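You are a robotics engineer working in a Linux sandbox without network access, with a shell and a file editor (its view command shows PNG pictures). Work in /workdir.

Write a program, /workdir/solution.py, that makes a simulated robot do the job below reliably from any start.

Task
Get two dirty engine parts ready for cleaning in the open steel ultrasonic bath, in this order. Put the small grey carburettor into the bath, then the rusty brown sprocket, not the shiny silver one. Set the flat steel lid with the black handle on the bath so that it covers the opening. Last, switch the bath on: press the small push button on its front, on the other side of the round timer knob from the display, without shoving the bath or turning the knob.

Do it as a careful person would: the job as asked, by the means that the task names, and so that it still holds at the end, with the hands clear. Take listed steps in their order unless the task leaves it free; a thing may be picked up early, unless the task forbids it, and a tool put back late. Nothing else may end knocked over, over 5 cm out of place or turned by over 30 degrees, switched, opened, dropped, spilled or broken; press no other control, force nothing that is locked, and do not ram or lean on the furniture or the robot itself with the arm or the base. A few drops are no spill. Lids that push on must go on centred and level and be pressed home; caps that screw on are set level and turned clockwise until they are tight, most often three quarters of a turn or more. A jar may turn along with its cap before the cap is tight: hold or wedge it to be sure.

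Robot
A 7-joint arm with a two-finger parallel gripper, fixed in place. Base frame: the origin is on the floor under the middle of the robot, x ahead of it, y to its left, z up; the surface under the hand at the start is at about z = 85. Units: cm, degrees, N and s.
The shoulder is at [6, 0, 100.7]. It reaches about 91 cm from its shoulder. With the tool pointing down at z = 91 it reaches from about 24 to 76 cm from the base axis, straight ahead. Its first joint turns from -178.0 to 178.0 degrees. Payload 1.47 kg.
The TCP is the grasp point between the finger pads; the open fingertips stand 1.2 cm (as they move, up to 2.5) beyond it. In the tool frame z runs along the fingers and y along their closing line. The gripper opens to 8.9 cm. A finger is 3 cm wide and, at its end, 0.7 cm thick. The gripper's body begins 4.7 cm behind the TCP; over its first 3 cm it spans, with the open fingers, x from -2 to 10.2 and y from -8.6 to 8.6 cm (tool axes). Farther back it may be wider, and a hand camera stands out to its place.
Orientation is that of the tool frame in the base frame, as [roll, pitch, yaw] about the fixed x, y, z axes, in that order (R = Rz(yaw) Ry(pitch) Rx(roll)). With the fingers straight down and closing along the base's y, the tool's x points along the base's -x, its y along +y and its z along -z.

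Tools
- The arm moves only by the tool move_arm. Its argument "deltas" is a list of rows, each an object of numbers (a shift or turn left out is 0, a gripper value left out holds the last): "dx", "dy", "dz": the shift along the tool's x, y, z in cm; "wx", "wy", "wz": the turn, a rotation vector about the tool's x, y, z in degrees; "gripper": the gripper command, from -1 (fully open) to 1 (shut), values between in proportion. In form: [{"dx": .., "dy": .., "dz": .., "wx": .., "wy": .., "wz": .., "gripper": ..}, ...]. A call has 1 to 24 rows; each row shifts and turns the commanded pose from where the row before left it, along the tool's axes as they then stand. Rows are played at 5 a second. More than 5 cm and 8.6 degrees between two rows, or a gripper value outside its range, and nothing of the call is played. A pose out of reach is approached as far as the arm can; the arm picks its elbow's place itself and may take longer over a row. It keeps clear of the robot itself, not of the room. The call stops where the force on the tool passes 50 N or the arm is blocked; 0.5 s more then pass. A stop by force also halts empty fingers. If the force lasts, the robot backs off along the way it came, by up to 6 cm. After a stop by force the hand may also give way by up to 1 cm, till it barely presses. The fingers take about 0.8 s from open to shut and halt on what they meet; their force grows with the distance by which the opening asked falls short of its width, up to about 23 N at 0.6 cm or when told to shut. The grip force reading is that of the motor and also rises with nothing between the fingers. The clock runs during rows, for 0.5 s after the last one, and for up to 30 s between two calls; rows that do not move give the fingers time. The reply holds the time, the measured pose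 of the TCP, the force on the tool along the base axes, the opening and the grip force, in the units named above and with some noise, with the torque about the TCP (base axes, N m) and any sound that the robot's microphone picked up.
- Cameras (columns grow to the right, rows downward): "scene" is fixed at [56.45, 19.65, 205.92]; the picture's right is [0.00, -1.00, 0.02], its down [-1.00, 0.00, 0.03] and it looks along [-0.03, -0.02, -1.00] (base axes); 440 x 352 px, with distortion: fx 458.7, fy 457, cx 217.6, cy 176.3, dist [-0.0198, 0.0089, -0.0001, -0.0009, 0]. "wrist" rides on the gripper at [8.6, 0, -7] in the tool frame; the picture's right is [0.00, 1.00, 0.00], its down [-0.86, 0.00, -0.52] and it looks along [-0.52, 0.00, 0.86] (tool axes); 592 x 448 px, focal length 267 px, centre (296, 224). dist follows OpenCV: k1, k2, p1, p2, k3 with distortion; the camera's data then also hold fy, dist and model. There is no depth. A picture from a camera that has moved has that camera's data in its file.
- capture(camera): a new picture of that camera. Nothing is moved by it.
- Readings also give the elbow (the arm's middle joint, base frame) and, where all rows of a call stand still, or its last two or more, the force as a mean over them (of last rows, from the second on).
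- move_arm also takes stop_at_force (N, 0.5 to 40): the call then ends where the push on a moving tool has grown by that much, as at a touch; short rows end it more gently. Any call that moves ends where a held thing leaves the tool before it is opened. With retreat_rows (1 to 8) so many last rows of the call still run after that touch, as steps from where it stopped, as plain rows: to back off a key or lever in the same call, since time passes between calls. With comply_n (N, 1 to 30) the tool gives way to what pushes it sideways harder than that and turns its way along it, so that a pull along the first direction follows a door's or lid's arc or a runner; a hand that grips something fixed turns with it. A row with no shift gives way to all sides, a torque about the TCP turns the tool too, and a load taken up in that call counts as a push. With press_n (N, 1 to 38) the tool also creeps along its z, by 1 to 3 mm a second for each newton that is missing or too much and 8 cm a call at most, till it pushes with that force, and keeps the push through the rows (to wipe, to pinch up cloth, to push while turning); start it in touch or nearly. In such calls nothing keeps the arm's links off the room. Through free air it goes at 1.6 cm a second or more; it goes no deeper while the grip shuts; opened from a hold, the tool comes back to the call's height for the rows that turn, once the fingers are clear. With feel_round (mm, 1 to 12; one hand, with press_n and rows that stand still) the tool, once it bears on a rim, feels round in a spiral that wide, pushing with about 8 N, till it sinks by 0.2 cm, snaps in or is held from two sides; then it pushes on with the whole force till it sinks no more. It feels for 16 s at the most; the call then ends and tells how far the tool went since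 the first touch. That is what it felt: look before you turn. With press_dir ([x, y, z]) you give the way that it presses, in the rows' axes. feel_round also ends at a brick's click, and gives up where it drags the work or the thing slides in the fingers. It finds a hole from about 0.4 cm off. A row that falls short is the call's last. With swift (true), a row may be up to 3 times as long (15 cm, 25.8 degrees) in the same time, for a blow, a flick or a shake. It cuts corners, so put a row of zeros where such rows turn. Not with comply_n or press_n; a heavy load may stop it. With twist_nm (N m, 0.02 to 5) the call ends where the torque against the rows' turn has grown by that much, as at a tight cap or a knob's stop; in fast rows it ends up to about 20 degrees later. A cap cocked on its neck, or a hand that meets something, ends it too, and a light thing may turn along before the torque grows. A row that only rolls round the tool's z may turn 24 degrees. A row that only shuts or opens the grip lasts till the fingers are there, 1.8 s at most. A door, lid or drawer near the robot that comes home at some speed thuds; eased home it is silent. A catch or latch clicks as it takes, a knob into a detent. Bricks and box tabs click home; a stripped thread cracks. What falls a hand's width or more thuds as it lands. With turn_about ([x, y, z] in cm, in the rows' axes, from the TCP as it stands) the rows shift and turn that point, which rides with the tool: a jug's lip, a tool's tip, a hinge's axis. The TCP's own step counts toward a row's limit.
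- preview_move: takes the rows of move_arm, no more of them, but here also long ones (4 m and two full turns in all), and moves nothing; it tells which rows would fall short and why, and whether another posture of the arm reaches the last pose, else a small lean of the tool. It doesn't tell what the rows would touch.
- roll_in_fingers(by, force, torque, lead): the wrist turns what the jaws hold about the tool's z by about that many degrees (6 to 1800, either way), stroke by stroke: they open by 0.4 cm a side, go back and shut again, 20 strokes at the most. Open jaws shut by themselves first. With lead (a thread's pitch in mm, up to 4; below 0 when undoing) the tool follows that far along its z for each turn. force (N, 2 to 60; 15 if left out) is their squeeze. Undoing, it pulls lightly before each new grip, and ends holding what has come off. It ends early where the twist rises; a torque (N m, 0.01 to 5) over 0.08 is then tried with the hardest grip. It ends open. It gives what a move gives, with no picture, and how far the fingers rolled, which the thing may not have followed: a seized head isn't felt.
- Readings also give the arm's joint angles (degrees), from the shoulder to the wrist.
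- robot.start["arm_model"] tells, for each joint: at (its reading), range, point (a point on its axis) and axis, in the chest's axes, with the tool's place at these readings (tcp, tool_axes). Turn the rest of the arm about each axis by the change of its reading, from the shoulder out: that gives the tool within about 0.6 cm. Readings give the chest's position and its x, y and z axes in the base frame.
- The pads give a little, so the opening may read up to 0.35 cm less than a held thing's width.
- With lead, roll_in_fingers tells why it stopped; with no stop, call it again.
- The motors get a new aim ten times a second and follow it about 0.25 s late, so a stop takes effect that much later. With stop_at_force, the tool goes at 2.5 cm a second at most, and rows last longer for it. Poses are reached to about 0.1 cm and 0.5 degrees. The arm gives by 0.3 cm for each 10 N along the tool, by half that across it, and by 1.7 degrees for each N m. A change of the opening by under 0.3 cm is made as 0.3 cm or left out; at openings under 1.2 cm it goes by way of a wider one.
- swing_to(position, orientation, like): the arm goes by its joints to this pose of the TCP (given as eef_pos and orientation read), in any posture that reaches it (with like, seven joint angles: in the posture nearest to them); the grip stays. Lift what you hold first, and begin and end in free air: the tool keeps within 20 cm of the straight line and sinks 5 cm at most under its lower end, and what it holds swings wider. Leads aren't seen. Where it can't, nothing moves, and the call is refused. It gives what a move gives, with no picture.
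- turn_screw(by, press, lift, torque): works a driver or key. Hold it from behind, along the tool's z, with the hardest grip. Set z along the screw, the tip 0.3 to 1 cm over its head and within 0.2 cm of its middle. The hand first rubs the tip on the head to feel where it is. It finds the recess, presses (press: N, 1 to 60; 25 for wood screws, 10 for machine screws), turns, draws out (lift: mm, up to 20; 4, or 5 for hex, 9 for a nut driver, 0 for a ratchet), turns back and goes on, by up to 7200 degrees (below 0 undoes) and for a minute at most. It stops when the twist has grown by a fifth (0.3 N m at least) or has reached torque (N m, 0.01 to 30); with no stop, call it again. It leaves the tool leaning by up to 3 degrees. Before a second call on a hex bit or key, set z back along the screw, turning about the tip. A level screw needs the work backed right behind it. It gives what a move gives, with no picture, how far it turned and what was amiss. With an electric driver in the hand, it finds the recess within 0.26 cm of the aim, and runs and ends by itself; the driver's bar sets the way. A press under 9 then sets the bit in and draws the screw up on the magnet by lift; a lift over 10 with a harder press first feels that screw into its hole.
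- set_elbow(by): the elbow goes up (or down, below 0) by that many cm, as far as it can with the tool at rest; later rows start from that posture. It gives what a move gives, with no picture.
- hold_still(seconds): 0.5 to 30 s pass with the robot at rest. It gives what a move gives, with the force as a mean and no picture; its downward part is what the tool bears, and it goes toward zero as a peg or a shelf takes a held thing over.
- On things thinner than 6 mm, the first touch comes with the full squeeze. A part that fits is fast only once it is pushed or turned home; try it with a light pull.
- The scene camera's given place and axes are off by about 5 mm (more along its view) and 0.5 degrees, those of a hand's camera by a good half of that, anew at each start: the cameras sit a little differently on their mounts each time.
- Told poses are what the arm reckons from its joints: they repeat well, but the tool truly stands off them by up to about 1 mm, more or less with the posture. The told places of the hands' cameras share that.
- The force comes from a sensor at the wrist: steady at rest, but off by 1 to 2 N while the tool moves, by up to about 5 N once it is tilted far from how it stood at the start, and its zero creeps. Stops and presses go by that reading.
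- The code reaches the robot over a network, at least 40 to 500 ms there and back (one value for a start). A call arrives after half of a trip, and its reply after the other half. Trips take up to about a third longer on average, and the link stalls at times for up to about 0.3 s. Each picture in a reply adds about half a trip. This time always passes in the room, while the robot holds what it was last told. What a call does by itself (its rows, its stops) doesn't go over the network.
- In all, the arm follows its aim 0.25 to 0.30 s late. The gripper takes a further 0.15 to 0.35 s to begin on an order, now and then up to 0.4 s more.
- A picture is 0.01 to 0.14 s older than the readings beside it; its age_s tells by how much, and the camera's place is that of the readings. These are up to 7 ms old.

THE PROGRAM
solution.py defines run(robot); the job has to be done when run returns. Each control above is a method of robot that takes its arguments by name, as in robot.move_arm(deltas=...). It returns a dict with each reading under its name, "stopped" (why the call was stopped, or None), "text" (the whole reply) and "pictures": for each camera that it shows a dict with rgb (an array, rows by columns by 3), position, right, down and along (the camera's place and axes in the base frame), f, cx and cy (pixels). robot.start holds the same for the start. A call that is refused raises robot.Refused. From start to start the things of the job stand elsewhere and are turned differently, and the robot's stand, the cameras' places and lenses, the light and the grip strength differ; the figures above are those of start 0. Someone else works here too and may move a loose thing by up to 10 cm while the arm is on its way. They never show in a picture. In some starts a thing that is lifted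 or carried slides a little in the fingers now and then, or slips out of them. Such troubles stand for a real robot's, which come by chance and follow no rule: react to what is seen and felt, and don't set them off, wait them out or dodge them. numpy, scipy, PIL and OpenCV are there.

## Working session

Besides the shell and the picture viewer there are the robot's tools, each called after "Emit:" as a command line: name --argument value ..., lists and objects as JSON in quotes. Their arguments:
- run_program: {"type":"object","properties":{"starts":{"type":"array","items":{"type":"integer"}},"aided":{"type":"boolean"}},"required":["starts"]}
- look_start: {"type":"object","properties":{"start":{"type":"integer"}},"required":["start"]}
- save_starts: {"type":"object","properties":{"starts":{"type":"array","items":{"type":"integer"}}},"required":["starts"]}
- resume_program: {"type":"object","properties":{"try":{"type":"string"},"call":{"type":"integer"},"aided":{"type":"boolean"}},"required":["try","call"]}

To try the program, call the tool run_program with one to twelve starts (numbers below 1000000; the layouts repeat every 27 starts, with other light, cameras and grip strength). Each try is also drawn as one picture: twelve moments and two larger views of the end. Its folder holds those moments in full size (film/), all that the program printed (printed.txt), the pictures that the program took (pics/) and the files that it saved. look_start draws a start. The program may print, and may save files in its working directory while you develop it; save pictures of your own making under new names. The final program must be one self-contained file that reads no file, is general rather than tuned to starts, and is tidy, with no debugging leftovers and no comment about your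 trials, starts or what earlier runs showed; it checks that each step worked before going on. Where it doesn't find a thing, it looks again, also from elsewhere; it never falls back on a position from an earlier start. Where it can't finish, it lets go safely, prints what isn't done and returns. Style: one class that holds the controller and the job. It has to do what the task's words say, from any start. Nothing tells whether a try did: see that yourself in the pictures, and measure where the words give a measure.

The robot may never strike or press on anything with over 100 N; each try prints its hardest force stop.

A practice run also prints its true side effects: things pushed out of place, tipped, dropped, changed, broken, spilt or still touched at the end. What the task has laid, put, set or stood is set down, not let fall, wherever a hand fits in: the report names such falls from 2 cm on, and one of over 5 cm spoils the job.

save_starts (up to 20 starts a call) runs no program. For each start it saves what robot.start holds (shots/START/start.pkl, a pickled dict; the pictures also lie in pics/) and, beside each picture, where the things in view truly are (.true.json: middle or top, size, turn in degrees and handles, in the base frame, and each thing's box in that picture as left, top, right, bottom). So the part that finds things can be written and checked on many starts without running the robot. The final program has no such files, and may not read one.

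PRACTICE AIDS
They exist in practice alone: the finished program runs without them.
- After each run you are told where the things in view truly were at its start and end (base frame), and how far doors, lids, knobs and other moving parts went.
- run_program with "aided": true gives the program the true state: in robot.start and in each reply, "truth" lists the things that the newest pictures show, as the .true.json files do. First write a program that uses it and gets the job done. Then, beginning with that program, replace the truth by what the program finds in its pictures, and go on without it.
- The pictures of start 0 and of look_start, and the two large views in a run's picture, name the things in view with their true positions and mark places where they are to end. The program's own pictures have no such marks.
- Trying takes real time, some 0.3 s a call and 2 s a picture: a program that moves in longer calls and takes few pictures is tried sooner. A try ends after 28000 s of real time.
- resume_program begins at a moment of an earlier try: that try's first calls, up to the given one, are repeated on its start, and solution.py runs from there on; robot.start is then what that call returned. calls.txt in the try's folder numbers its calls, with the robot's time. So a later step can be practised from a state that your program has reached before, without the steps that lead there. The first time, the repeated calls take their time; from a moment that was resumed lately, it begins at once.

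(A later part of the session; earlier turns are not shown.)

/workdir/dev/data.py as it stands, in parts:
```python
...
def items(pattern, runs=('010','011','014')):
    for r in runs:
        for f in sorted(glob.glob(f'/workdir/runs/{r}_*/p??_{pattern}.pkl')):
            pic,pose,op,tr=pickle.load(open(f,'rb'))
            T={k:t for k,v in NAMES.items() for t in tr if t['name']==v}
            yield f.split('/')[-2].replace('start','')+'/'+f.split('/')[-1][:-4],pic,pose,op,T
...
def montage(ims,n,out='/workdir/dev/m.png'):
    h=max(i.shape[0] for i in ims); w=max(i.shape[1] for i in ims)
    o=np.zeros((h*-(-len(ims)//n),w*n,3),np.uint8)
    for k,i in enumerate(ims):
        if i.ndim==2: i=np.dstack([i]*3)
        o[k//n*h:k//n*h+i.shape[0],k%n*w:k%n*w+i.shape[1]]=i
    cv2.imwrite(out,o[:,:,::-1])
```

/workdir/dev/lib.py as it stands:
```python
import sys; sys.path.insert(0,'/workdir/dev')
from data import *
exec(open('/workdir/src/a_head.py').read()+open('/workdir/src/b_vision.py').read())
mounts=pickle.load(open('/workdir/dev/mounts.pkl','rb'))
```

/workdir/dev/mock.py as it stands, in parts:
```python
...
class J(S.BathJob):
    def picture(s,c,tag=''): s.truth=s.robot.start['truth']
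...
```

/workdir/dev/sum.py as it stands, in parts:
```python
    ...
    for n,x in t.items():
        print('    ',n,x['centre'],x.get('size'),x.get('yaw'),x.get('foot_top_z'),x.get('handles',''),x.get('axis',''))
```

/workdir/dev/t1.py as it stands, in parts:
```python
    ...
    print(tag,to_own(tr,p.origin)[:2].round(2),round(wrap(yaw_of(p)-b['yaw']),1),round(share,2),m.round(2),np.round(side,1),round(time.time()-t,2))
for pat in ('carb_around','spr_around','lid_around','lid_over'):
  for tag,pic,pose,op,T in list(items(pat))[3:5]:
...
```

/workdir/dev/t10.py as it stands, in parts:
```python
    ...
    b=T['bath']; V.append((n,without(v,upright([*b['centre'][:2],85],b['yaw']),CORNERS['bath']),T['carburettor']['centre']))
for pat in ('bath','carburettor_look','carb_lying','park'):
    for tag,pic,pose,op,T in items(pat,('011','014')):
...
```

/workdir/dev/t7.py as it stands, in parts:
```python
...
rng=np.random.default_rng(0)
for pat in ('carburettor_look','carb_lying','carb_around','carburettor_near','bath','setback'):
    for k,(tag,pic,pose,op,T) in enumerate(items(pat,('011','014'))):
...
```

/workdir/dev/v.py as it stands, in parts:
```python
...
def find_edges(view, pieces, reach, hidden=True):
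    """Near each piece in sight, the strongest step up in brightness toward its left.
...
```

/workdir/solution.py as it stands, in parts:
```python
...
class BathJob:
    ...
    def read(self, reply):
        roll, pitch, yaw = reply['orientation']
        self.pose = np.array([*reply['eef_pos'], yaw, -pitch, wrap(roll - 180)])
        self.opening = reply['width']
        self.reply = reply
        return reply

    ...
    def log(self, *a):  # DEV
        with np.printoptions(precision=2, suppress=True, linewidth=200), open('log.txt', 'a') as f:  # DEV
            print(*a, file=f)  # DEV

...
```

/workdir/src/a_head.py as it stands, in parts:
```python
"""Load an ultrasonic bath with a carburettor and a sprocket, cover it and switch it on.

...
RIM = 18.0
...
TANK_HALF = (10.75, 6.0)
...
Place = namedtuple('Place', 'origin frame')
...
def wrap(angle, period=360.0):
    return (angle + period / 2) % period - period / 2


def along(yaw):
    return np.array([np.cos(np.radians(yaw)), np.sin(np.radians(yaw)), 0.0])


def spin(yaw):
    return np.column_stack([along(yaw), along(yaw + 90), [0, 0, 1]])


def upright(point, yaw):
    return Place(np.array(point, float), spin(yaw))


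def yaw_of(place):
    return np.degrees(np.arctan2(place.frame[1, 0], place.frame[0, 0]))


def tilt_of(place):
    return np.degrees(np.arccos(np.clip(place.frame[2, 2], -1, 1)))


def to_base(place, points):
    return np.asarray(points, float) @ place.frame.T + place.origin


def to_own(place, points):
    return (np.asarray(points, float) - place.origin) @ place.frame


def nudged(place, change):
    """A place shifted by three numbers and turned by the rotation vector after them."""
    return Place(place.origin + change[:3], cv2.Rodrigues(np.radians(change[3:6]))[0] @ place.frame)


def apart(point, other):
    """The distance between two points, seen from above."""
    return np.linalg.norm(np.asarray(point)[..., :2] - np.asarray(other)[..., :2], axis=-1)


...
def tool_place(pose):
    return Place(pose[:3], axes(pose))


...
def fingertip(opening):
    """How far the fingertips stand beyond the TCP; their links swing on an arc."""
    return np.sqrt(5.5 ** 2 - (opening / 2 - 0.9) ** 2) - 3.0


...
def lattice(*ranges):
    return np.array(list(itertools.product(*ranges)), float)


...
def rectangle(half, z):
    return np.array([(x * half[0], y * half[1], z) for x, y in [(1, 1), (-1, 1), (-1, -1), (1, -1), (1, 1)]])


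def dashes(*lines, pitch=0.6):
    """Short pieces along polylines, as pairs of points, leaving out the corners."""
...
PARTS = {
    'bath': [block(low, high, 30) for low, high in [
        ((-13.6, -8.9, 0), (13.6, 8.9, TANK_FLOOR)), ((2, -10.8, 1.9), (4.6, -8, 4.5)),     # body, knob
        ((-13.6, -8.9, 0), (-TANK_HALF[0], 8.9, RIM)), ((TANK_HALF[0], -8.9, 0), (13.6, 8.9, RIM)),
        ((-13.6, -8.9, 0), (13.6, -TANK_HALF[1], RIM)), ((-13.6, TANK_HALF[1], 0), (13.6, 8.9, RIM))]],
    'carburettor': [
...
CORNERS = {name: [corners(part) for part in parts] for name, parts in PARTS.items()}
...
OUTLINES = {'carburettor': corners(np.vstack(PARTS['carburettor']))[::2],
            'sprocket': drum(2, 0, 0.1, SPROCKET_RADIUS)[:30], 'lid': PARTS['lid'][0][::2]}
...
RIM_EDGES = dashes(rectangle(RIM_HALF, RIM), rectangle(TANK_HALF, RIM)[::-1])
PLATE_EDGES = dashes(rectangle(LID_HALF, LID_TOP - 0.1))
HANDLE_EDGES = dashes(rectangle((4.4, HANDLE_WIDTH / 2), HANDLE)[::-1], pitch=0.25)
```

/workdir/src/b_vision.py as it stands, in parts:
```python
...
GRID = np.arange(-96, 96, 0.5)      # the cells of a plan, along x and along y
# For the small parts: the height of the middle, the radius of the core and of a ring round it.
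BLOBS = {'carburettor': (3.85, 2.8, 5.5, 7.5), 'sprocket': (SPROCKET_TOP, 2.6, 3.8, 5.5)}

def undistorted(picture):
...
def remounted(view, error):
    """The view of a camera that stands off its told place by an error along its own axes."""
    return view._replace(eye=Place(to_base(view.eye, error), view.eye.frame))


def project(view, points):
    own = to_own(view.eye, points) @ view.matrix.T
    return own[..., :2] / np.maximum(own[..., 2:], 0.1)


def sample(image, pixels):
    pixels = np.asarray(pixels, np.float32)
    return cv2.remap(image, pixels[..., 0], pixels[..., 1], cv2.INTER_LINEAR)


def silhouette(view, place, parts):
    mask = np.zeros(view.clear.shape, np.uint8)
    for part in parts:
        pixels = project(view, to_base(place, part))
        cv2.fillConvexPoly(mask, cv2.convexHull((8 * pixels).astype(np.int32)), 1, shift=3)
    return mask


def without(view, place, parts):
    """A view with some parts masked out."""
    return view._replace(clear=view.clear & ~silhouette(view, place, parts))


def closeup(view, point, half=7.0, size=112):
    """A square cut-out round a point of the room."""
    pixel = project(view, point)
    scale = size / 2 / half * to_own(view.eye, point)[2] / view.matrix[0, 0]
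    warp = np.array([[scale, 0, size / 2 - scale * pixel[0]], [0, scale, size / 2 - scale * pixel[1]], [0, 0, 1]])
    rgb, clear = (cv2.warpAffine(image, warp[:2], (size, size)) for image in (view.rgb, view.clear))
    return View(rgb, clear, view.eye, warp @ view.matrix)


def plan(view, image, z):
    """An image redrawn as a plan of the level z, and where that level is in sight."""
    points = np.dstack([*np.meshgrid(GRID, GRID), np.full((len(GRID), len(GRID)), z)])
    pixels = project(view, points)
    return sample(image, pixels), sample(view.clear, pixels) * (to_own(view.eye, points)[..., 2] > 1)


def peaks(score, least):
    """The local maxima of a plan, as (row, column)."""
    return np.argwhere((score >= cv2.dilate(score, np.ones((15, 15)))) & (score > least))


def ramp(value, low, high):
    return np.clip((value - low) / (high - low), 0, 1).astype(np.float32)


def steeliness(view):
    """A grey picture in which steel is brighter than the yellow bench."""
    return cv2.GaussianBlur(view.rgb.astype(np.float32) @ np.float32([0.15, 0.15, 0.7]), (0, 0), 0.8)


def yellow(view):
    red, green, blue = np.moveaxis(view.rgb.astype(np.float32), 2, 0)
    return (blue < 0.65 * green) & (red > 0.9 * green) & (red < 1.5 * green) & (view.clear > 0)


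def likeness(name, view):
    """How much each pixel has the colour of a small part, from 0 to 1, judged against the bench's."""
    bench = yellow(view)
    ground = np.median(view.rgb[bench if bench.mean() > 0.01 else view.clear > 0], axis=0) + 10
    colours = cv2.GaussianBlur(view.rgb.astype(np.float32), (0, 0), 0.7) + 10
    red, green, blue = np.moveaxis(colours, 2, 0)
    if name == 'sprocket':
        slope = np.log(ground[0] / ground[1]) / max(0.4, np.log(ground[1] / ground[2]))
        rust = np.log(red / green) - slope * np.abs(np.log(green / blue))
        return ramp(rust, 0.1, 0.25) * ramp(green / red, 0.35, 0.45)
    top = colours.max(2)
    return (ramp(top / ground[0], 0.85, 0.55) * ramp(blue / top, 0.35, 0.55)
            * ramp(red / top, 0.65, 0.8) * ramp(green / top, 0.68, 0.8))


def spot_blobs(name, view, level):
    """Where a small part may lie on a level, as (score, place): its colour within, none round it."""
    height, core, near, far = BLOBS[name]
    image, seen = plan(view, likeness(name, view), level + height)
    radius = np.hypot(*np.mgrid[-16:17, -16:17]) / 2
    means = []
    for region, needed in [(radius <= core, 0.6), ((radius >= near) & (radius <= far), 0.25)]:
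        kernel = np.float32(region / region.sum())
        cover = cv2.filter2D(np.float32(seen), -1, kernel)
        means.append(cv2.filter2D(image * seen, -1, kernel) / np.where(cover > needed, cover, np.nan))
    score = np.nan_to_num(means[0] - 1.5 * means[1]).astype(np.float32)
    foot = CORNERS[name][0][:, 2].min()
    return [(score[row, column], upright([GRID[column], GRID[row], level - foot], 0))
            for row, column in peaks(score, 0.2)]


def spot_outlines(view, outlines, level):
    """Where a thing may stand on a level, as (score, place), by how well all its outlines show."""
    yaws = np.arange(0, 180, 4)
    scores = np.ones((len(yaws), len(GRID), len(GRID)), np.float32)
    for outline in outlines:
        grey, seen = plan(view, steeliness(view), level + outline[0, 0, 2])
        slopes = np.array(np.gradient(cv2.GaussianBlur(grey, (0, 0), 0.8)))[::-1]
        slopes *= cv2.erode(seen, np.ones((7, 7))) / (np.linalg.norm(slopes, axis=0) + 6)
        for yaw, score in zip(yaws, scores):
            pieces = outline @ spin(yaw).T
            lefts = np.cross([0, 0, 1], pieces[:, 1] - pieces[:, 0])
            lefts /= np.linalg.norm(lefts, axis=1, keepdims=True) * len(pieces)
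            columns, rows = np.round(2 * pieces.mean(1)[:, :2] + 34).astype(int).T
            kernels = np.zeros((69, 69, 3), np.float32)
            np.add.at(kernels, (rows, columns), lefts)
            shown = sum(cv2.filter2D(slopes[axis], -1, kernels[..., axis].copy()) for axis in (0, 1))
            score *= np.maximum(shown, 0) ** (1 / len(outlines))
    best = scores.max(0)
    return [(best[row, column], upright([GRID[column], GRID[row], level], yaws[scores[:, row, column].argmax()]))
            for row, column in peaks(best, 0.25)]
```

```bash
cd /workdir && python - <<'E'
import re
s=open('src/b_vision.py').read()
a=s.index("    top = colours.max(2)\n"); b=s.index("def spot_outlines")
s=s[:a]+'''    top = colours.max(2)
    return (ramp(top / ground[0], 0.95, 0.65) * ramp(blue / top, 0.45, 0.65)
            * ramp(red / top, 0.65, 0.8) * ramp(green / top, 0.68, 0.8))


def spot_blobs(name, view, level):
    """Where a small part may lie on a level, as (score, place): its colour within, the bench round it."""
    height, core, near, far = BLOBS[name]
    layers = np.dstack([likeness(name, view), yellow(view), np.log(view.rgb.max(2) + 10.0)])
    layers, seen = plan(view, cv2.GaussianBlur(layers.astype(np.float32), (0, 0), 0.6), level + height)
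    like, bench, brightness = cv2.split(layers)
    if name == 'carburettor':      # unlike a shadow it has sharp contrasts, glints among them
        like *= ramp(cv2.morphologyEx(brightness, cv2.MORPH_GRADIENT, np.ones((5, 5))), 0.2, 0.4)
    like = cv2.morphologyEx(like, cv2.MORPH_CLOSE, np.ones((5, 5)))

    def mean(image, region, needed):
        kernel = np.float32(region / region.sum())
        cover = cv2.filter2D(np.float32(seen), -1, kernel)
        return cv2.filter2D(image * seen, -1, kernel) / np.where(cover > needed, cover, np.nan)

    radius = np.hypot(*np.mgrid[-16:17, -16:17]) / 2
    ring = (radius >= near) & (radius <= far)
    score = (mean(like, radius <= core, 0.6) - 1.5 * mean(like, ring, 0.1)) * (1 + mean(bench, ring, 0.1)) / 2
    score = np.nan_to_num(score).astype(np.float32)
    return [(score[row, column], rested(name, upright([GRID[column], GRID[row], 0], 0), level))
            for row, column in peaks(score, 0.15)]


'''+s[b:]
s+='''def find_edges(view, pieces, reach):
    """Near each piece in sight, the strongest step up in brightness toward its left.

    Gives the numbers of the pieces that have one, with the steps' pixels and normals.
    """
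    ends = project(view, pieces)
    normals = np.diff(ends, axis=1)[:, 0, ::-1] * [1, -1]
    normals /= np.linalg.norm(normals, axis=1, keepdims=True) + 1e-9
    lines = ends.mean(1)[:, None] + np.arange(-reach, reach + 0.01, 0.25)[:, None] * normals[:, None]
    grey = steeliness(view)
    steps = sample(grey, lines + normals[:, None]) - sample(grey, lines - normals[:, None])
    found = np.flatnonzero((steps.max(1) > 8) & (sample(view.clear, lines).min(1) > 0))
    return found, lines[found, steps.argmax(1)[found]], normals[found]


def misses(view, pieces, edges):
    """By how many pixels the pieces miss the edges found for them."""
    found, pixels, normals = edges
    return np.sum((project(view, pieces[found].mean(1)) - pixels) * normals, axis=1)


def fit_edges(scenery, count, scale):
    """Fit `count` numbers so that the (view, pieces) pairs made of them meet the pictures' edges."""
    change = np.zeros(count)
    for reach in np.maximum(2.0, scale * np.array([2.0, 1.2, 0.6, 0.3])):
        found = [find_edges(*pair, reach) for pair in scenery(change)]

        def errors(trial):
            return np.concatenate([misses(*pair, edges) for pair, edges in zip(scenery(trial), found)] + [trial / 3])

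        change = least_squares(errors, change, loss='cauchy', f_scale=reach / 3).x
    return change


def scale_at(view, point):
    """Pixels for each cm, at a point of the room."""
    return view.matrix[0, 0] / to_own(view.eye, point)[2]


def edge_share(view, place, outline, tolerance=0.15):
    """The share of an outline's pieces in sight that lie on an edge of the picture."""
    pieces = to_base(place, outline)
    reach = max(1.0, tolerance * scale_at(view, pieces.mean((0, 1))))
    met = np.abs(misses(view, pieces, find_edges(view, pieces, 2.5 * reach))) < reach
    return met.sum() / max(sample(view.clear, project(view, pieces)).min(1).sum(), len(pieces) / 4)


def cut_out(name, view, point):
    """A close-up of a small part, and the mask that tells it from its surroundings."""
    cut = closeup(view, point)
    like = likeness(name, view)
    like = closeup(view._replace(rgb=like), point).rgb
    size = len(like)
    radius = np.hypot(*(np.mgrid[:size, :size] - size / 2 + 0.5)) / size * 14
    outside = (radius > 6) | (cut.clear == 0)
    guess = (like > 0.5) & (radius < BLOBS[name][2]) | (radius < 1.4)
    labels = np.where(outside, cv2.GC_BGD, np.where(guess, cv2.GC_PR_FGD, cv2.GC_PR_BGD)).astype(np.uint8)
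    if np.count_nonzero(labels & 1) < 50 or cut.clear.mean() < 0.15:
        return cut, np.zeros_like(labels)
    rgb = np.where(cut.clear[..., None], cut.rgb, np.median(cut.rgb[~guess & (cut.clear > 0)], axis=0))
    cv2.grabCut(rgb.astype(np.uint8), labels, None, None, None, 3, cv2.GC_INIT_WITH_MASK)
    mask = cv2.morphologyEx(labels & 1, cv2.MORPH_OPEN, np.ones((3, 3)))
    shapes = cv2.findContours(mask, cv2.RETR_EXTERNAL, cv2.CHAIN_APPROX_SIMPLE)[0]
    shapes = [shape for shape in shapes if cv2.contourArea(shape) > 0.15 * mask.sum()]
    return cut, cv2.drawContours(np.zeros_like(mask), shapes, -1, 1, cv2.FILLED) & cut.clear


def overlap(name, place, cuts):
    """How well a part at a place fills the masks of its close-ups, from 0 to 1."""
    drawn = np.array([silhouette(cut, place, CORNERS[name]) & cut.clear for cut, _ in cuts])
    masks = np.array([mask for _, mask in cuts])
    return np.count_nonzero(drawn & masks) / max(np.count_nonzero(drawn | masks), 1)


def fit_masks(name, place, cuts, level, free, sizes=(1, 0.5, 0.25, 0.12)):
    """Shift and turn a part on a level, along the free ones of its six ways, to the best overlap."""
    moves = np.diag([0.6, 0.6, 0.6, 12, 12, 12])[free]
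    best = overlap(name, place, cuts)
    for size in sizes:
        former = -1
        while best > former:
            former = best
            for move in np.vstack([moves, -moves]):
                trial = rested(name, nudged(place, size * move), level)
                score = overlap(name, trial, cuts)
                if score > best:
                    best, place = score, trial
    return best, place


def fit_carburettor(guess, cuts, level):
    """The carburettor's best place, as (overlap, place): standing, unless lying fits clearly better."""
    name = 'carburettor'
    spot = fit_masks(name, guess, cuts, level, [0, 1], [1])[1].origin

    def best_of(frames, count, free):
        places = [rested(name, Place(spot, frame), level) for frame in frames]
        places.sort(key=lambda place: -overlap(name, place, cuts))
        rough = [fit_masks(name, place, cuts, level, free, [1]) for place in places[:count]]
        rough.sort(key=lambda fit: -fit[0])
        return max((fit_masks(name, place, cuts, level, free) for _, place in rough[:3]), key=lambda fit: fit[0])

    standing = best_of([spin(yaw) for yaw in range(0, 360, 15)], 6, [0, 1, 5])
    if standing[0] > 0.86:
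        return standing
    lying = best_of(Rotation.random(900, random_state=0).as_matrix(), 16, [0, 1, 3, 4, 5])
    return lying if lying[0] > standing[0] + 0.025 and tilt_of(lying[1]) > 20 else standing


'''
s=s.replace("    scale = size / 2 / half * to_own(view.eye, point)[2] / view.matrix[0, 0]\n","    scale = size / 2 / half / scale_at(view, point)\n")
open('src/b_vision.py','w').write(s)
h=open('src/a_head.py').read()
h+='''def rested(name, place, level):
    """A place raised or lowered until the thing rests on a level."""
    return Place(place.origin + [0, 0, level - to_base(place, OUTLINES[name])[:, 2].min()], place.frame)


def finger_edges(opening):
    """The edges of the fingertips that the hand camera sees, in the tool's frame."""
    half, tip = opening / 2 + 0.1, fingertip(opening) - 0.035
    line = np.array([(1.35, half + 0.7, tip), (1.35, half, tip), (-1.64, half, tip), (-1.64, half, tip - 3)])
    return dashes(line[::-1], line * [1, -1, 1], pitch=0.15)


def hand_parts(opening):
    """Convex parts round what the hand camera sees of the hand, in the tool's frame."""
    half, tip = opening / 2, fingertip(opening)
    finger = np.vstack([lattice([-1.8, 1.8], [half - 0.25, half + 1.0], [tip + 0.25]),
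                        lattice([-1.8, 1.8], [half - 0.25, half + 1.9], [tip - 3.7])])
    link = np.vstack([lattice([-1.2, 1.6], [half - 0.2, half + 2.4], [tip - 3.2]),
                      lattice([-1.2, 1.6], [1.5, 5.4 + 0.45 * opening], [-3.8 - 0.35 * opening])])
    return [finger, link, finger * [1, -1, 1], link * [1, -1, 1], lattice([-2.6, 2.6], [-5.5, 5.5], [-4.4, -6])]


'''
open('src/a_head.py','w').write(h)
E
cat >> dev/lib.py <<'E'
def wview(tag,pic,pose,op):
    return without(remounted(undistorted(pic),mounts.get(tag.split('/')[0],np.zeros(3))),tool_place(pose),hand_parts(op))
def draw(cut,mask,place,name,k=1.5):
    im=cv2.resize(np.clip(cut.rgb*1.3,0,255).astype(np.uint8),None,fx=k,fy=k)
    for m,c in ((mask,(255,0,255)),(silhouette(cut,place,CORNERS[name]),(0,255,0))):
        cv2.drawContours(im,cv2.findContours(cv2.resize(m,None,fx=k,fy=k),cv2.RETR_LIST,cv2.CHAIN_APPROX_NONE)[0],-1,c,1)
    return im
E
cat > dev/t11.py <<'E'
import time
from lib import *
groups={}
for pat in ('carburettor_look','carburettor_near','carb_lying'):
    for tag,pic,pose,op,T in items(pat,('011','014')):
        c=T.get('carburettor')
        if c: groups.setdefault((tag.split('/')[0],tuple(np.round(c['centre'])),c['tilt']),[]).append((tag,pic,pose,op,T))
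ims=[]
for key,g in groups.items():
    g=g[:3]; c=g[0][4]['carburettor']; t=time.time()
    views=[wview(*x[:4]) for x in g]
    b=g[0][4].get('bath')
    if b: views=[without(v,upright([*b['centre'][:2],85],b['yaw']),CORNERS['bath']) for v in views]
    C=[x for x in spot_blobs('carburettor',views[0],85.) if apart(x[1].origin,c['centre'])<6]
    if not C: print(key,'none'); continue
    sc,guess=max(C,key=lambda x:x[0])
    cuts=[cut_out('carburettor',v,guess.origin) for v in views]
    o,p=fit_carburettor(guess,cuts,85.)
    cen=to_base(p,[0,0,.45])
    print(key[0],len(g),'spot %.2f iou %.2f'%(sc,o),'err',(cen-c['centre']).round(2),'yaw %.0f'%wrap(yaw_of(p)-c['yaw']),'tilt %.0f/%d'%(tilt_of(p),c['tilt']),'t %.1f'%(time.time()-t))
    ims+=[draw(*cu,p,'carburettor') for cu in cuts]
montage(ims,10)
E
cd dev && python t11.py
```

```text
011_1 2 spot 0.79 iou 0.88 err [-0.05 -0.1   0.  ] yaw -0 tilt 0/0 t 0.4
011_1 2 spot 0.79 iou 0.88 err [-0.03 -0.15  0.  ] yaw -1 tilt 0/0 t 0.3
011_1 2 spot 0.69 iou 0.87 err [ 0.33 -0.15  0.28] yaw -1 tilt 61/65 t 0.8
011_2 2 spot 0.64 iou 0.87 err [-0.1  -0.05  0.  ] yaw 0 tilt 0/0 t 0.3
011_3 2 spot 0.89 iou 0.90 err [-0.02 -0.05  0.  ] yaw -1 tilt 0/0 t 0.3
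011_4 2 spot 0.72 iou 0.83 err [ 0.03 -0.07  0.  ] yaw -1 tilt 0/0 t 0.9
011_5 2 spot 0.89 iou 0.85 err [-0.07  0.05  0.  ] yaw 0 tilt 0/0 t 0.8
011_5 3 spot 0.83 iou 0.89 err [-0.16 -0.23  0.14] yaw 2 tilt 115/122 t 1.2
014_10 2 spot 0.75 iou 0.84 err [-0.1  -0.01  0.  ] yaw -2 tilt 0/0 t 1.0
014_12 2 spot 0.78 iou 0.87 err [ 0.02 -0.05  0.  ] yaw -1 tilt 0/0 t 0.3
014_12 2 spot 0.78 iou 0.85 err [-0.05  0.05  0.  ] yaw 0 tilt 0/0 t 0.8
014_12 2 spot 0.85 iou 0.89 err [-0.05  0.1   0.  ] yaw 1 tilt 0/0 t 0.2
014_13 2 spot 0.80 iou 0.91 err [-0.05 -0.07  0.  ] yaw -2 tilt 0/0 t 0.3
014_15 2 spot 0.72 iou 0.90 err [-0.05 -0.07  0.  ] yaw -1 tilt 0/0 t 0.3
014_16 2 spot 0.62 iou 0.89 err [-0.05 -0.12  0.  ] yaw -1 tilt 0/0 t 0.3
014_17 2 spot 0.87 iou 0.79 err [0.02 0.05 0.  ] yaw -1 tilt 0/0 t 0.9
014_6 2 spot 0.77 iou 0.89 err [-0.05 -0.    0.  ] yaw -0 tilt 0/0 t 0.3
014_7 2 spot 0.82 iou 0.89 err [-0.15  0.05  0.  ] yaw -1 tilt 0/0 t 0.3
014_8 2 spot 0.84 iou 0.78 err [0.1  0.07 0.  ] yaw 1 tilt 0/0 t 0.9
014_9 2 spot 0.89 iou 0.87 err [-0.03 -0.1   0.  ] yaw -1 tilt 0/0 t 0.3
014_9 2 spot 0.85 iou 0.89 err [-0.08 -0.02  0.  ] yaw 1 tilt 0/0 t 0.3
014_9 2 spot 0.85 iou 0.89 err [-0.1  -0.05  0.  ] yaw 0 tilt 0/0 t 0.3
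014_7 3 spot 0.89 iou 0.80 err [1.11 0.06 0.42] yaw -82 tilt 121/109 t 1.2
```

View /workdir/dev/m.png

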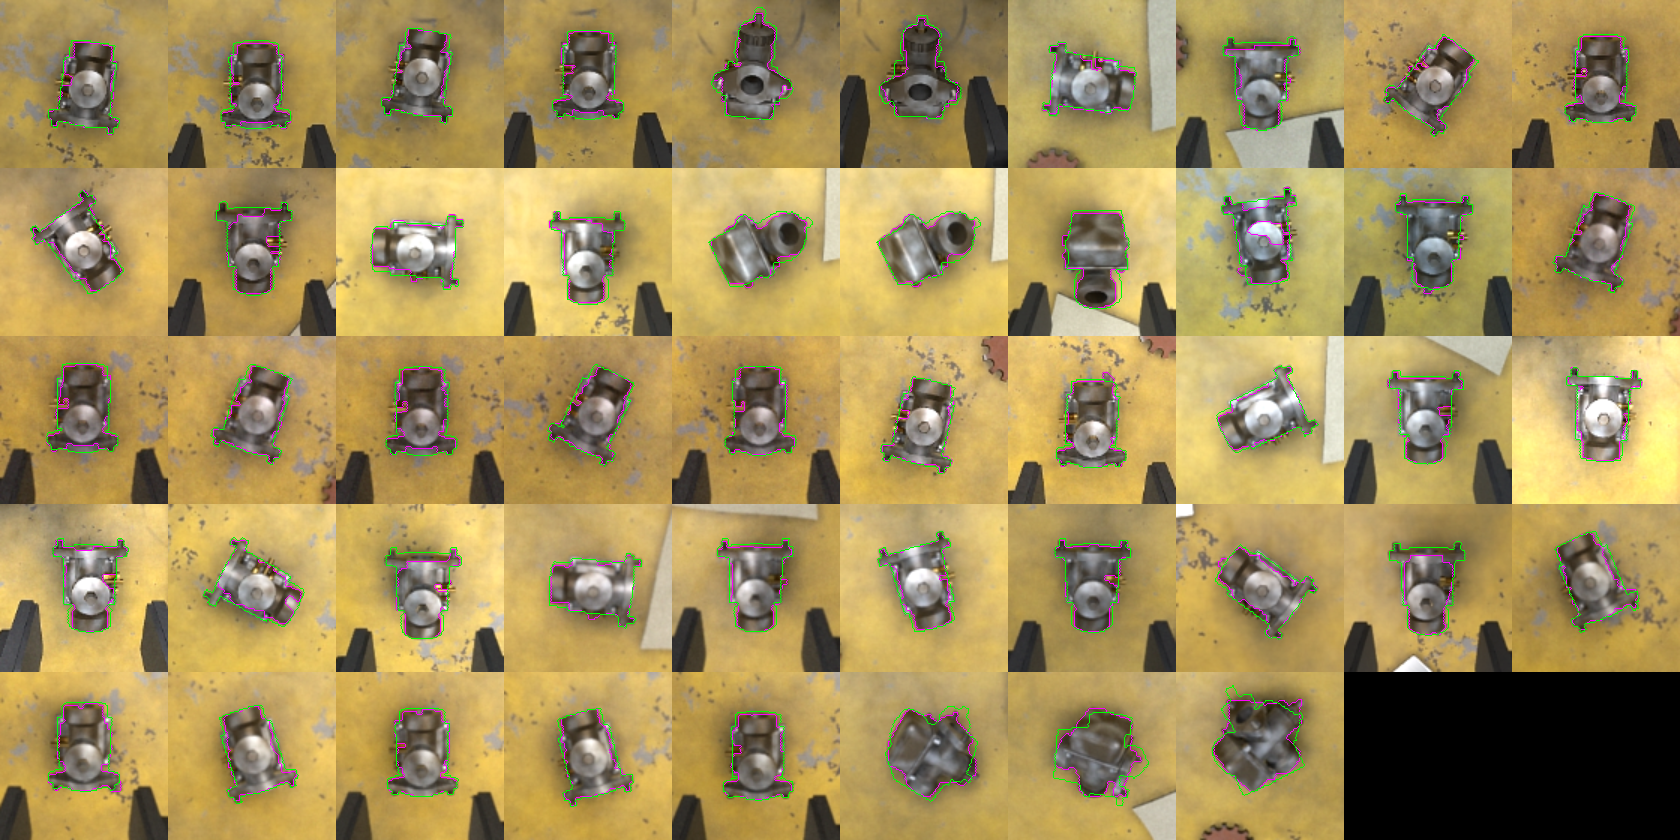

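```bash
cd /workdir && python - <<'E'
s=open('src/b_vision.py').read()
a=s.index("def fit_carburettor")
s=s[:a]+'''def fit_carburettor(guess, cuts, level):
    """The carburettor's best place, as (overlap, place): standing, unless lying fits clearly better."""
    name, bulk = 'carburettor', np.array([0.1, 0, -0.5])
    middle = to_base(fit_masks(name, guess, cuts, level, [0, 1], [1])[1], bulk)

    def best_of(frames, count, free):
        places = [rested(name, Place(middle - frame @ bulk, frame), level) for frame in frames]
        places.sort(key=lambda place: -overlap(name, place, cuts))
        rough = [fit_masks(name, place, cuts, level, free, [1]) for place in places[:count]]
        rough.sort(key=lambda fit: -fit[0])
        return max((fit_masks(name, place, cuts, level, free) for _, place in rough[:1 + count // 6]),
                   key=lambda fit: fit[0])

    standing = best_of([spin(yaw) for yaw in range(0, 360, 15)], 6, [0, 1, 5])
    if standing[0] > 0.88:
        return standing
    lying = best_of(Rotation.random(3000, random_state=0).as_matrix(), 72, [0, 1, 3, 4, 5])
    return lying if lying[0] > standing[0] + 0.025 and tilt_of(lying[1]) > 20 else standing


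'''
s=s.replace("    return cut, cv2.drawContours(np.zeros_like(mask), shapes, -1, 1, cv2.FILLED) & cut.clear\n",
"""    mask = cv2.drawContours(np.zeros_like(mask), shapes, -1, 1, cv2.FILLED)
    return cut, cv2.dilate(mask, cv2.getStructuringElement(cv2.MORPH_CROSS, (3, 3))) & cut.clear
""")
open('src/b_vision.py','w').write(s)
E
cd dev && python t11.py; python - <<'E'
import cv2
i=cv2.imread('/workdir/dev/m.png'); cv2.imwrite('/workdir/dev/m.png',cv2.resize(i[672:840,840:1344],None,fx=2,fy=2))
E
```

```text
011_1 2 spot 0.79 iou 0.91 err [-0.15 -0.1   0.  ] yaw -1 tilt 0/0 t 0.3
011_1 2 spot 0.79 iou 0.91 err [-0.05 -0.12  0.  ] yaw -1 tilt 0/0 t 0.2
011_1 2 spot 0.69 iou 0.91 err [ 0.28 -0.17  0.25] yaw -4 tilt 66/65 t 2.9
011_2 2 spot 0.64 iou 0.90 err [-0.15 -0.05  0.  ] yaw -1 tilt 0/0 t 0.3
011_3 2 spot 0.89 iou 0.93 err [-0.01  0.03  0.  ] yaw -1 tilt 0/0 t 0.3
011_4 2 spot 0.72 iou 0.86 err [-0.02 -0.07  0.  ] yaw -1 tilt 0/0 t 2.4
011_5 2 spot 0.89 iou 0.89 err [ 0.   -0.01  0.  ] yaw -1 tilt 0/0 t 0.2
011_5 3 spot 0.83 iou 0.91 err [-0.13 -0.2   0.12] yaw -1 tilt 122/122 t 3.8
014_10 2 spot 0.75 iou 0.86 err [-0.14  0.01  0.  ] yaw -2 tilt 0/0 t 2.6
014_12 2 spot 0.78 iou 0.91 err [-0.05 -0.06  0.  ] yaw -1 tilt 0/0 t 0.3
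014_12 2 spot 0.78 iou 0.90 err [-0.01  0.07  0.  ] yaw 0 tilt 0/0 t 0.2
014_12 2 spot 0.85 iou 0.92 err [-0.03  0.11  0.  ] yaw -0 tilt 0/0 t 0.2
014_13 2 spot 0.80 iou 0.92 err [-0.08 -0.05  0.  ] yaw -1 tilt 0/0 t 0.2
014_15 2 spot 0.72 iou 0.92 err [-0.02 -0.01  0.  ] yaw -1 tilt 0/0 t 0.3
014_16 2 spot 0.62 iou 0.91 err [-0.05 -0.12  0.  ] yaw -0 tilt 0/0 t 0.3
014_17 2 spot 0.87 iou 0.83 err [ 0.1  -0.04  0.  ] yaw 1 tilt 0/0 t 2.5
014_6 2 spot 0.77 iou 0.91 err [-0.11  0.05  0.  ] yaw -0 tilt 0/0 t 0.3
014_7 2 spot 0.82 iou 0.92 err [-0.15  0.02  0.  ] yaw -0 tilt 0/0 t 0.3
014_8 2 spot 0.84 iou 0.83 err [0.12 0.14 0.  ] yaw 1 tilt 0/0 t 2.7
014_9 2 spot 0.89 iou 0.90 err [-0.14 -0.12  0.  ] yaw 0 tilt 0/0 t 0.3
014_9 2 spot 0.85 iou 0.92 err [-0.13 -0.03  0.  ] yaw -1 tilt 0/0 t 0.3
014_9 2 spot 0.85 iou 0.92 err [-0.12 -0.1   0.  ] yaw 0 tilt 0/0 t 0.3
014_7 3 spot 0.89 iou 0.93 err [-0.21 -0.    0.27] yaw -1 tilt 108/109 t 3.6
```

View /workdir/dev/m.png

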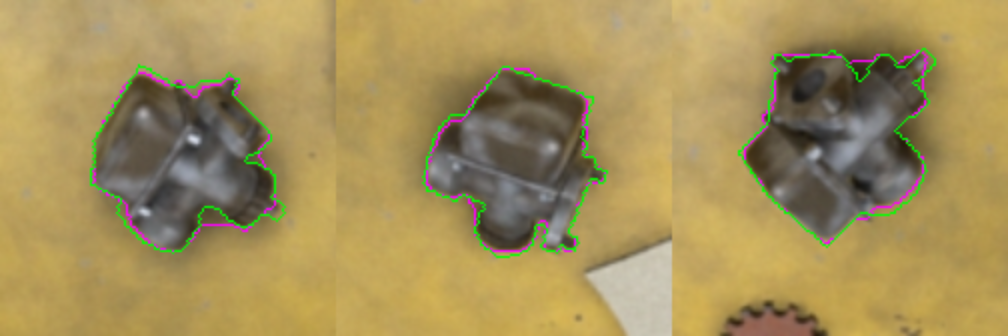

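```bash
cd /workdir && cat >> src/b_vision.py <<'E'
def fit_bath(view, bath, fingers=None):
    """Fit the bath to its rim. With the fingers' edges given, also the camera's mounting error."""
    def state(change):
        return nudged(bath, np.r_[change[:2], 0, 0, 0, change[2]]), change[3:] * (fingers is not None)

    def scenery(change):
        place, error = state(change)
        seen = remounted(view, error)
        pairs = [(seen, to_base(place, RIM_EDGES))]
        return pairs if fingers is None else pairs + [(seen._replace(clear=np.ones_like(view.clear)), fingers)]

    return state(fit_edges(scenery, 6, scale_at(view, to_base(bath, [0, 0, RIM]))))


def fit_lid(view, lid, free):
    """Fit the lid to its plate and its handle, along the free ones of its six ways to move."""
    pieces = np.vstack([PLATE_EDGES, HANDLE_EDGES])

    def place(change):
        return nudged(lid, change @ np.eye(6)[free])

    return place(fit_edges(lambda change: [(view, to_base(place(change), pieces))],
                           len(free), scale_at(view, lid.origin) / 2))


E
cat > dev/t12.py <<'E'
import time
from lib import *
rng=np.random.default_rng(1)
def tp(t,name): return rested(name,upright([*t['centre'][:2],0],t['yaw']),t['foot_top_z'][0]) if name!='bath' else upright([*t['centre'][:2],85],t['yaw'])
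def st(name,R): R=np.array(R); print(name,len(R),'mean',R.mean(0).round(2),'sd',R.std(0).round(2),'min',R.min(0).round(2),'max',R.max(0).round(2))
R=[]
for tag,pic,pose,op,T in items('bath',('011','014')):
    b=tp(T['bath'],'bath'); lid=T.get('lid')
    if lid and lid['centre'][2]>100: continue
    v=without(undistorted(pic),tool_place(pose),hand_parts(op))
    g=nudged(b,np.r_[rng.uniform(-.6,.6,2),0,0,0,rng.uniform(-3,3)])
    p,e=fit_bath(v,g,to_base(tool_place(pose),finger_edges(op)))
    R.append([*(p.origin-b.origin)[:2],wrap(yaw_of(p)-yaw_of(b)),edge_share(remounted(v,e),p,RIM_EDGES),np.linalg.norm(e-mounts[tag.split('/')[0]])])
st('bath',R)
R=[];R6=[]
for tag,pic,pose,op,T in [*items('lid_look',('011','014')),*items('bath',('011','014'))]:
    if 'lid' not in T or (tag.endswith('bath') and T['lid']['centre'][2]<100): continue
    b=tp(T['lid'],'lid'); v=wview(tag,pic,pose,op)
    C=spot_outlines(v,[PLATE_EDGES,HANDLE_EDGES],b.origin[2]); C.sort(key=lambda c:-c[0])
    p=fit_lid(v,C[0][1],[0,1,5]); q=fit_lid(v,p,[0,1,2,3,4,5])
    r=[*(p.origin-b.origin)[:2],wrap(yaw_of(p)-yaw_of(b),180),C[0][0],edge_share(v,p,PLATE_EDGES),edge_share(v,p,HANDLE_EDGES),q.origin[2]-b.origin[2],tilt_of(q)]
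    (R6 if b.origin[2]>100 else R).append(r)
st('lid',R); st('lid on bath',R6)
R=[]
for tag,pic,pose,op,T in items('sprocket_look',('011','014')):
    b=tp(T['sprocket'],'sprocket'); v=wview(tag,pic,pose,op)
    C=spot_blobs('sprocket',v,85.); C.sort(key=lambda c:-c[0])
    cuts=[cut_out('sprocket',v,C[0][1].origin)]
    o,p=fit_masks('sprocket',C[0][1],cuts,85.,[0,1])
    R.append([*(p.origin-b.origin)[:2],C[0][0],C[1][0] if len(C)>1 else 0,o])
st('sprocket',R)
for name,pats in (('carburettor',['carburettor_near','carb_around']),('sprocket',['sprocket_near','spr_around']),('lid',['lid_near','lid_around'])):
  for pat in pats:
    R=[]
    for tag,pic,pose,op,T in items(pat,('011','014')):
        if name not in T or T[name]['tilt']>10: continue
        b=tp(T[name],name); v=wview(tag,pic,pose,op); r=[]
        for d in (0,.3,1,2,5):
            p=nudged(b,np.r_[d*along(rng.uniform(0,360)),0,0,0])
            r.append(overlap(name,p,[cut_out(name,v,p.origin)]) if name!='lid' else edge_share(v,p,np.vstack([PLATE_EDGES,HANDLE_EDGES]),.5))
        R.append(r)
    st(pat,R)
E
cd dev && python t12.py
```

```text
bath 49 mean [-0.01 -0.04 -0.23  1.    0.04] sd [0.07 0.1  0.26 0.   0.03] min [-0.17 -0.24 -1.01  0.99  0.  ] max [0.14 0.12 0.17 1.01 0.14]
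lid 13 mean [-0.   -0.   -0.18  0.77  0.99  0.78  0.    0.53] sd [0.09 0.1  0.29 0.02 0.01 0.06 0.03 0.19] min [-0.12 -0.17 -0.65  0.74  0.97  0.61 -0.05  0.27] max [0.12 0.13 0.36 0.79 1.   0.84 0.06 0.96]
lid on bath 11 mean [ 0.03 -0.13 -0.03  0.79  0.5   0.63  0.37  1.95] sd [0.08 0.26 0.43 0.02 0.13 0.13 0.07 0.58] min [-0.1  -0.57 -0.8   0.76  0.32  0.36  0.21  1.19] max [0.26 0.31 0.56 0.82 0.7  0.8  0.51 3.14]
sprocket 12 mean [-0.02 -0.02  0.89  0.    0.93] sd [0.11 0.08 0.09 0.   0.01] min [-0.2  -0.15  0.67  0.    0.91] max [0.17 0.1  0.98 0.   0.94]
carburettor_near 20 mean [0.87 0.82 0.6  0.42 0.05] sd [0.05 0.05 0.04 0.07 0.09] min [0.76 0.72 0.53 0.27 0.  ] max [0.93 0.91 0.74 0.57 0.27]
carb_around 20 mean [0.87 0.82 0.65 0.47 0.14] sd [0.03 0.07 0.06 0.11 0.13] min [0.81 0.69 0.51 0.03 0.  ] max [0.92 0.93 0.74 0.58 0.43]
sprocket_near 12 mean [0.89 0.85 0.66 0.45 0.  ] sd [0.01 0.02 0.03 0.01 0.  ] min [0.87 0.82 0.62 0.43 0.  ] max [0.91 0.88 0.7  0.47 0.  ]
spr_around 12 mean [0.88 0.84 0.67 0.46 0.04] sd [0.01 0.02 0.02 0.02 0.12] min [0.85 0.81 0.64 0.41 0.  ] max [0.9  0.88 0.72 0.5  0.45]
lid_near 13 mean [0.96 0.9  0.28 0.09 0.07] sd [0.03 0.07 0.3  0.2  0.12] min [0.9  0.74 0.05 0.   0.  ] max [1.   0.97 0.93 0.76 0.49]
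lid_around 13 mean [0.41 0.4  0.22 0.08 0.02] sd [0.02 0.03 0.17 0.1  0.04] min [0.38 0.34 0.02 0.   0.  ] max [0.46 0.46 0.54 0.32 0.13]
```

```bash
cd /workdir && cat >> src/b_vision.py <<'E'
def news_in_tank(view, former, bath):
    """The tank's opening alone, divided by an earlier view from the same pose: only what is new is dark."""
    ratio = (view.rgb + 8.0) / (cv2.blur(former.rgb, (3, 3)) + 8.0)
    opening = silhouette(view, bath, [rectangle(np.subtract(TANK_HALF, 0.15), RIM)]) & view.clear
    ratio /= np.median(ratio[opening > 0], axis=0)
    return view._replace(rgb=np.clip(200 * ratio, 0, 220).astype(np.uint8), clear=opening)


E
cat > dev/t13.py <<'E'
from lib import *
G={}
for tag,pic,pose,op,T in items('bath',('011','014')): G.setdefault(tag.split('/')[0],[]).append((tag,pic,pose,op,T))
ims=[]
for run,g in G.items():
    done=set()
    for a,b in zip(g,g[1:]):
        for name in ('carburettor','sprocket'):
            t=b[4].get(name)
            if name in done or not t or t['foot_top_z'][0]<90 or t['foot_top_z'][0]>95: continue
            done.add(name)
            B=b[4]['bath']; bath=upright([*B['centre'][:2],85],B['yaw'])
            v=news_in_tank(wview(*b[:4]),wview(*a[:4]),bath)
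            C=sorted(spot_blobs(name,v,91.),key=lambda c:-c[0])
            if not C: print(run,name,'none'); ims.append(closeup(v,t['centre'],7,168).rgb); continue
            cuts=[cut_out(name,v,C[0][1].origin)]
            o,p=fit_carburettor(C[0][1],cuts,91.) if name[0]=='c' else fit_masks(name,C[0][1],cuts,91.,[0,1])
            print(run,name[:4],'%.2f %.2f iou %.2f'%(C[0][0],C[1][0] if len(C)>1 else 0,o),(p.origin-t['centre'])[:2].round(1),'tilt %.0f/%d yaw %.0f'%(tilt_of(p),t['tilt'],wrap(yaw_of(p)-t['yaw'])),'eye',to_own(bath,v.eye.origin).round(0),np.abs(a[2]-b[2]).max().round(1))
            cu=cuts[0][0]; ims.append(draw(cu._replace(rgb=cu.rgb//4*3),cuts[0][1],p,name))
montage(ims,8)
E
cd dev && python t13.py
```

```text
011_2 carb 0.40 0.00 iou 0.93 [-0.1 -0.1] tilt 162/0 yaw 0 eye [ 0. -2. 42.] 0.2
011_2 sprocket none
011_3 carb 0.36 0.00 iou 0.93 [0.1 0.2] tilt 160/0 yaw 3 eye [-0. -1. 42.] 0.5
011_3 sprocket none
011_4 carb 0.35 0.00 iou 0.95 [ 0.2 -0.3] tilt 159/0 yaw 1 eye [-0. -2. 43.] 0.2
011_4 sprocket none
014_10 carb 0.36 0.00 iou 0.95 [0.1 0.3] tilt 156/0 yaw -2 eye [-0. -2. 42.] 0.5
014_12 carb 0.35 0.00 iou 0.94 [0.  0.1] tilt 165/0 yaw 1 eye [-0. -1. 42.] 0.3
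014_13 carb 0.34 0.00 iou 0.93 [0.  0.1] tilt 162/0 yaw -1 eye [-1. -2. 42.] 0.1
014_13 sprocket none
014_15 carb 0.38 0.00 iou 0.88 [0.3 0. ] tilt 0/0 yaw -1 eye [ 0. -6. 42.] 0.3
014_15 sprocket none
014_16 carb 0.36 0.00 iou 0.93 [0.4 0. ] tilt 151/0 yaw -5 eye [-0. -6. 42.] 0.3
014_16 sprocket none
014_17 carb 0.41 0.00 iou 0.88 [0.  0.4] tilt 0/0 yaw 1 eye [-0. -1. 43.] 0.4
014_17 sprocket none
014_6 carb 0.37 0.00 iou 0.88 [0.  0.4] tilt 0/0 yaw 0 eye [ 1. -6. 42.] 0.5
014_6 sprocket none
014_8 carb 0.36 0.00 iou 0.94 [0.3 0.1] tilt 161/0 yaw 1 eye [ 0. -2. 42.] 0.3
014_8 sprocket none
014_9 carb 0.38 0.00 iou 0.93 [-0.1  0.2] tilt 159/0 yaw 1 eye [ 0. -2. 42.] 0.3
014_9 sprocket none
```

View /workdir/dev/m.png

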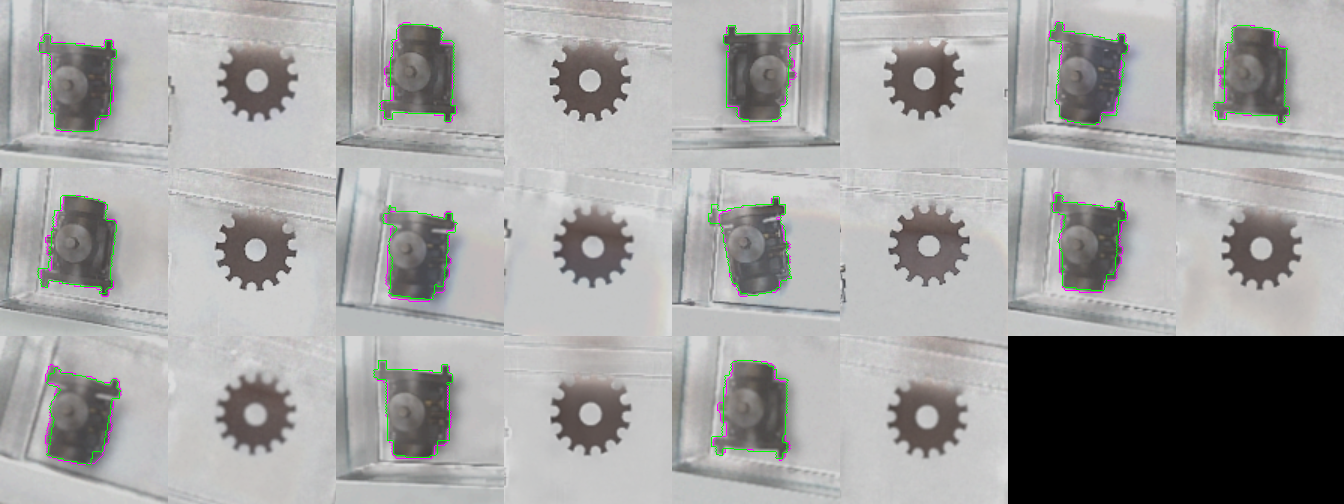

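```bash
cd /workdir/dev && python - <<'E'
from lib import *
P=np.vstack(PARTS['carburettor']); H=ConvexHull(P); c=np.array([.1,0,-.5])
E=np.unique(H.equations.round(3),axis=0)
out=[]
for e in E:
    d=-(e[:3]@c+e[3]); foot=c+d*e[:3]
    if (H.equations[:,:3]@foot+H.equations[:,3]).max()<0.03: out.append((round(d,2),round(np.degrees(np.arccos(-e[2]))),e[:3].round(2)))
for o in sorted(out,key=lambda o:o[0]): print(o)
print(len(OUTLINES['carburettor']))
E
```

```text
(np.float64(2.54), 98, array([-0.2 , -0.97,  0.14]))
(np.float64(2.54), 98, array([-0.2 ,  0.97,  0.14]))
(np.float64(2.56), 96, array([-0.19, -0.98,  0.1 ]))
(np.float64(2.56), 96, array([-0.19,  0.98,  0.1 ]))
(np.float64(2.57), 108, array([-0.19, -0.93,  0.3 ]))
(np.float64(2.57), 108, array([-0.19,  0.93,  0.3 ]))
(np.float64(2.57), 109, array([-0.18, -0.93,  0.32]))
(np.float64(2.57), 109, array([-0.18,  0.93,  0.32]))
(np.float64(2.63), 84, array([-0.13, -0.99, -0.1 ]))
(np.float64(2.63), 84, array([-0.13,  0.99, -0.1 ]))
(np.float64(2.63), 83, array([-0.12, -0.98, -0.12]))
(np.float64(2.63), 83, array([-0.12,  0.98, -0.12]))
(np.float64(3.12), 65, array([ 0.91, -0.  , -0.42]))
(np.float64(3.12), 68, array([ 0.93,  0.  , -0.37]))
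(np.float64(3.13), 67, array([ 0.92, -0.02, -0.4 ]))
(np.float64(3.13), 67, array([ 0.92,  0.02, -0.4 ]))
(np.float64(3.35), 0, array([-0.,  0., -1.]))
(np.float64(3.48), 112, array([ 0.93, -0.  ,  0.37]))
(np.float64(3.63), 131, array([ 0.7 , -0.3 ,  0.65]))
(np.float64(3.63), 131, array([0.7 , 0.3 , 0.65]))
(np.float64(3.64), 131, array([ 0.7 , -0.29,  0.65]))
(np.float64(3.64), 131, array([0.7 , 0.29, 0.65]))
(np.float64(3.64), 130, array([ 0.72, -0.28,  0.64]))
(np.float64(3.64), 130, array([0.72, 0.28, 0.64]))
(np.float64(3.65), 90, array([-1.,  0., -0.]))
(np.float64(3.66), 131, array([ 0.72, -0.23,  0.66]))
(np.float64(3.66), 131, array([0.72, 0.23, 0.66]))
(np.float64(3.67), 131, array([ 0.65, -0.38,  0.66]))
(np.float64(3.67), 131, array([0.65, 0.38, 0.66]))
(np.float64(3.67), 131, array([ 0.74, -0.14,  0.66]))
(np.float64(3.67), 131, array([0.74, 0.14, 0.66]))
(np.float64(3.68), 131, array([ 0.56, -0.5 ,  0.66]))
(np.float64(3.68), 131, array([0.56, 0.5 , 0.66]))
(np.float64(3.68), 131, array([ 0.58, -0.48,  0.66]))
(np.float64(3.68), 131, array([0.58, 0.48, 0.66]))
(np.float64(3.68), 131, array([ 0.74, -0.08,  0.66]))
(np.float64(3.68), 131, array([0.74, 0.08, 0.66]))
(np.float64(3.68), 131, array([ 0.75, -0.  ,  0.66]))
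(np.float64(3.69), 53, array([-0.8, -0. , -0.6]))
(np.float64(3.8), 62, array([-0.86, -0.21, -0.47]))
(np.float64(3.8), 62, array([-0.86,  0.21, -0.47]))
(np.float64(3.82), 65, array([-0.85, -0.31, -0.42]))
(np.float64(3.82), 65, array([-0.85,  0.31, -0.42]))
(np.float64(3.83), 68, array([-0.83, -0.42, -0.38]))
(np.float64(3.83), 68, array([-0.83,  0.42, -0.38]))
(np.float64(4.15), 137, array([-0.68, -0.  ,  0.73]))
(np.float64(4.15), 137, array([-0.68, -0.07,  0.73]))
(np.float64(4.15), 137, array([-0.68,  0.07,  0.73]))
(np.float64(5.25), 180, array([-0.,  0.,  1.]))
69
```

```bash
cd /workdir/dev && cat > t14.py <<'E'
from lib import *
A={t.split('/')[0]:x for t,*x in items('panel',('011','014'))}
B={t.split('/')[0]:x for t,*x in items('panel_after',('011','014'))}
ims=[]
for run in A:
    row=[]
    for pic,pose,op,T in (A[run],B[run]):
        v=wview(run+'/',pic,pose,op); b=T['bath']; bath=upright([*b['centre'][:2],85],b['yaw'])
        x,z=np.meshgrid(np.arange(-13,13,.1),np.arange(7,0,-.1))
        px=project(v,to_base(bath,np.dstack([x,0*x-8.85,z])))
        row.append(sample(v.rgb,px)*sample(v.clear,px)[...,None])
    ims.append(np.hstack([row[0],row[1][:,190:]]))
montage([cv2.resize(i,None,fx=1.6,fy=1.6) for i in ims],3)
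E
python t14.py; grep -h -A1 "^opening 1.4 2" /workdir/runs/014_start1[35]/log.txt | cut -c1-150
```

```text
opening 1.4 2.6 27.9 [0.0, -0.5, -0.2] [36.   14.42 93.37 13.7  12.2   0.3 ]
follow [36.   14.42 97.37 13.7  12.2   0.3 ] -> [36.   14.4  97.35 13.7  12.2   0.3 ] [0.2, -0.3, -3.3] 2.6 [10.0, -38.9, 15.3, 152.0, 9.7, 54.0, 4.5]
--
opening 1.4 2.6 27.6 [-1.2, -0.4, -0.1] [ 56.37  -1.6   93.21 -65.    17.5   -0.1 ]
follow [ 56.37  -1.6   97.21 -65.    17.5   -0.1 ] -> [ 56.38  -1.64  97.19 -65.    17.5    0.  ] [0.3, -0.2, -3.5] 2.6 [-27.0, 2.3, 31.9, 116.4, -21.
```

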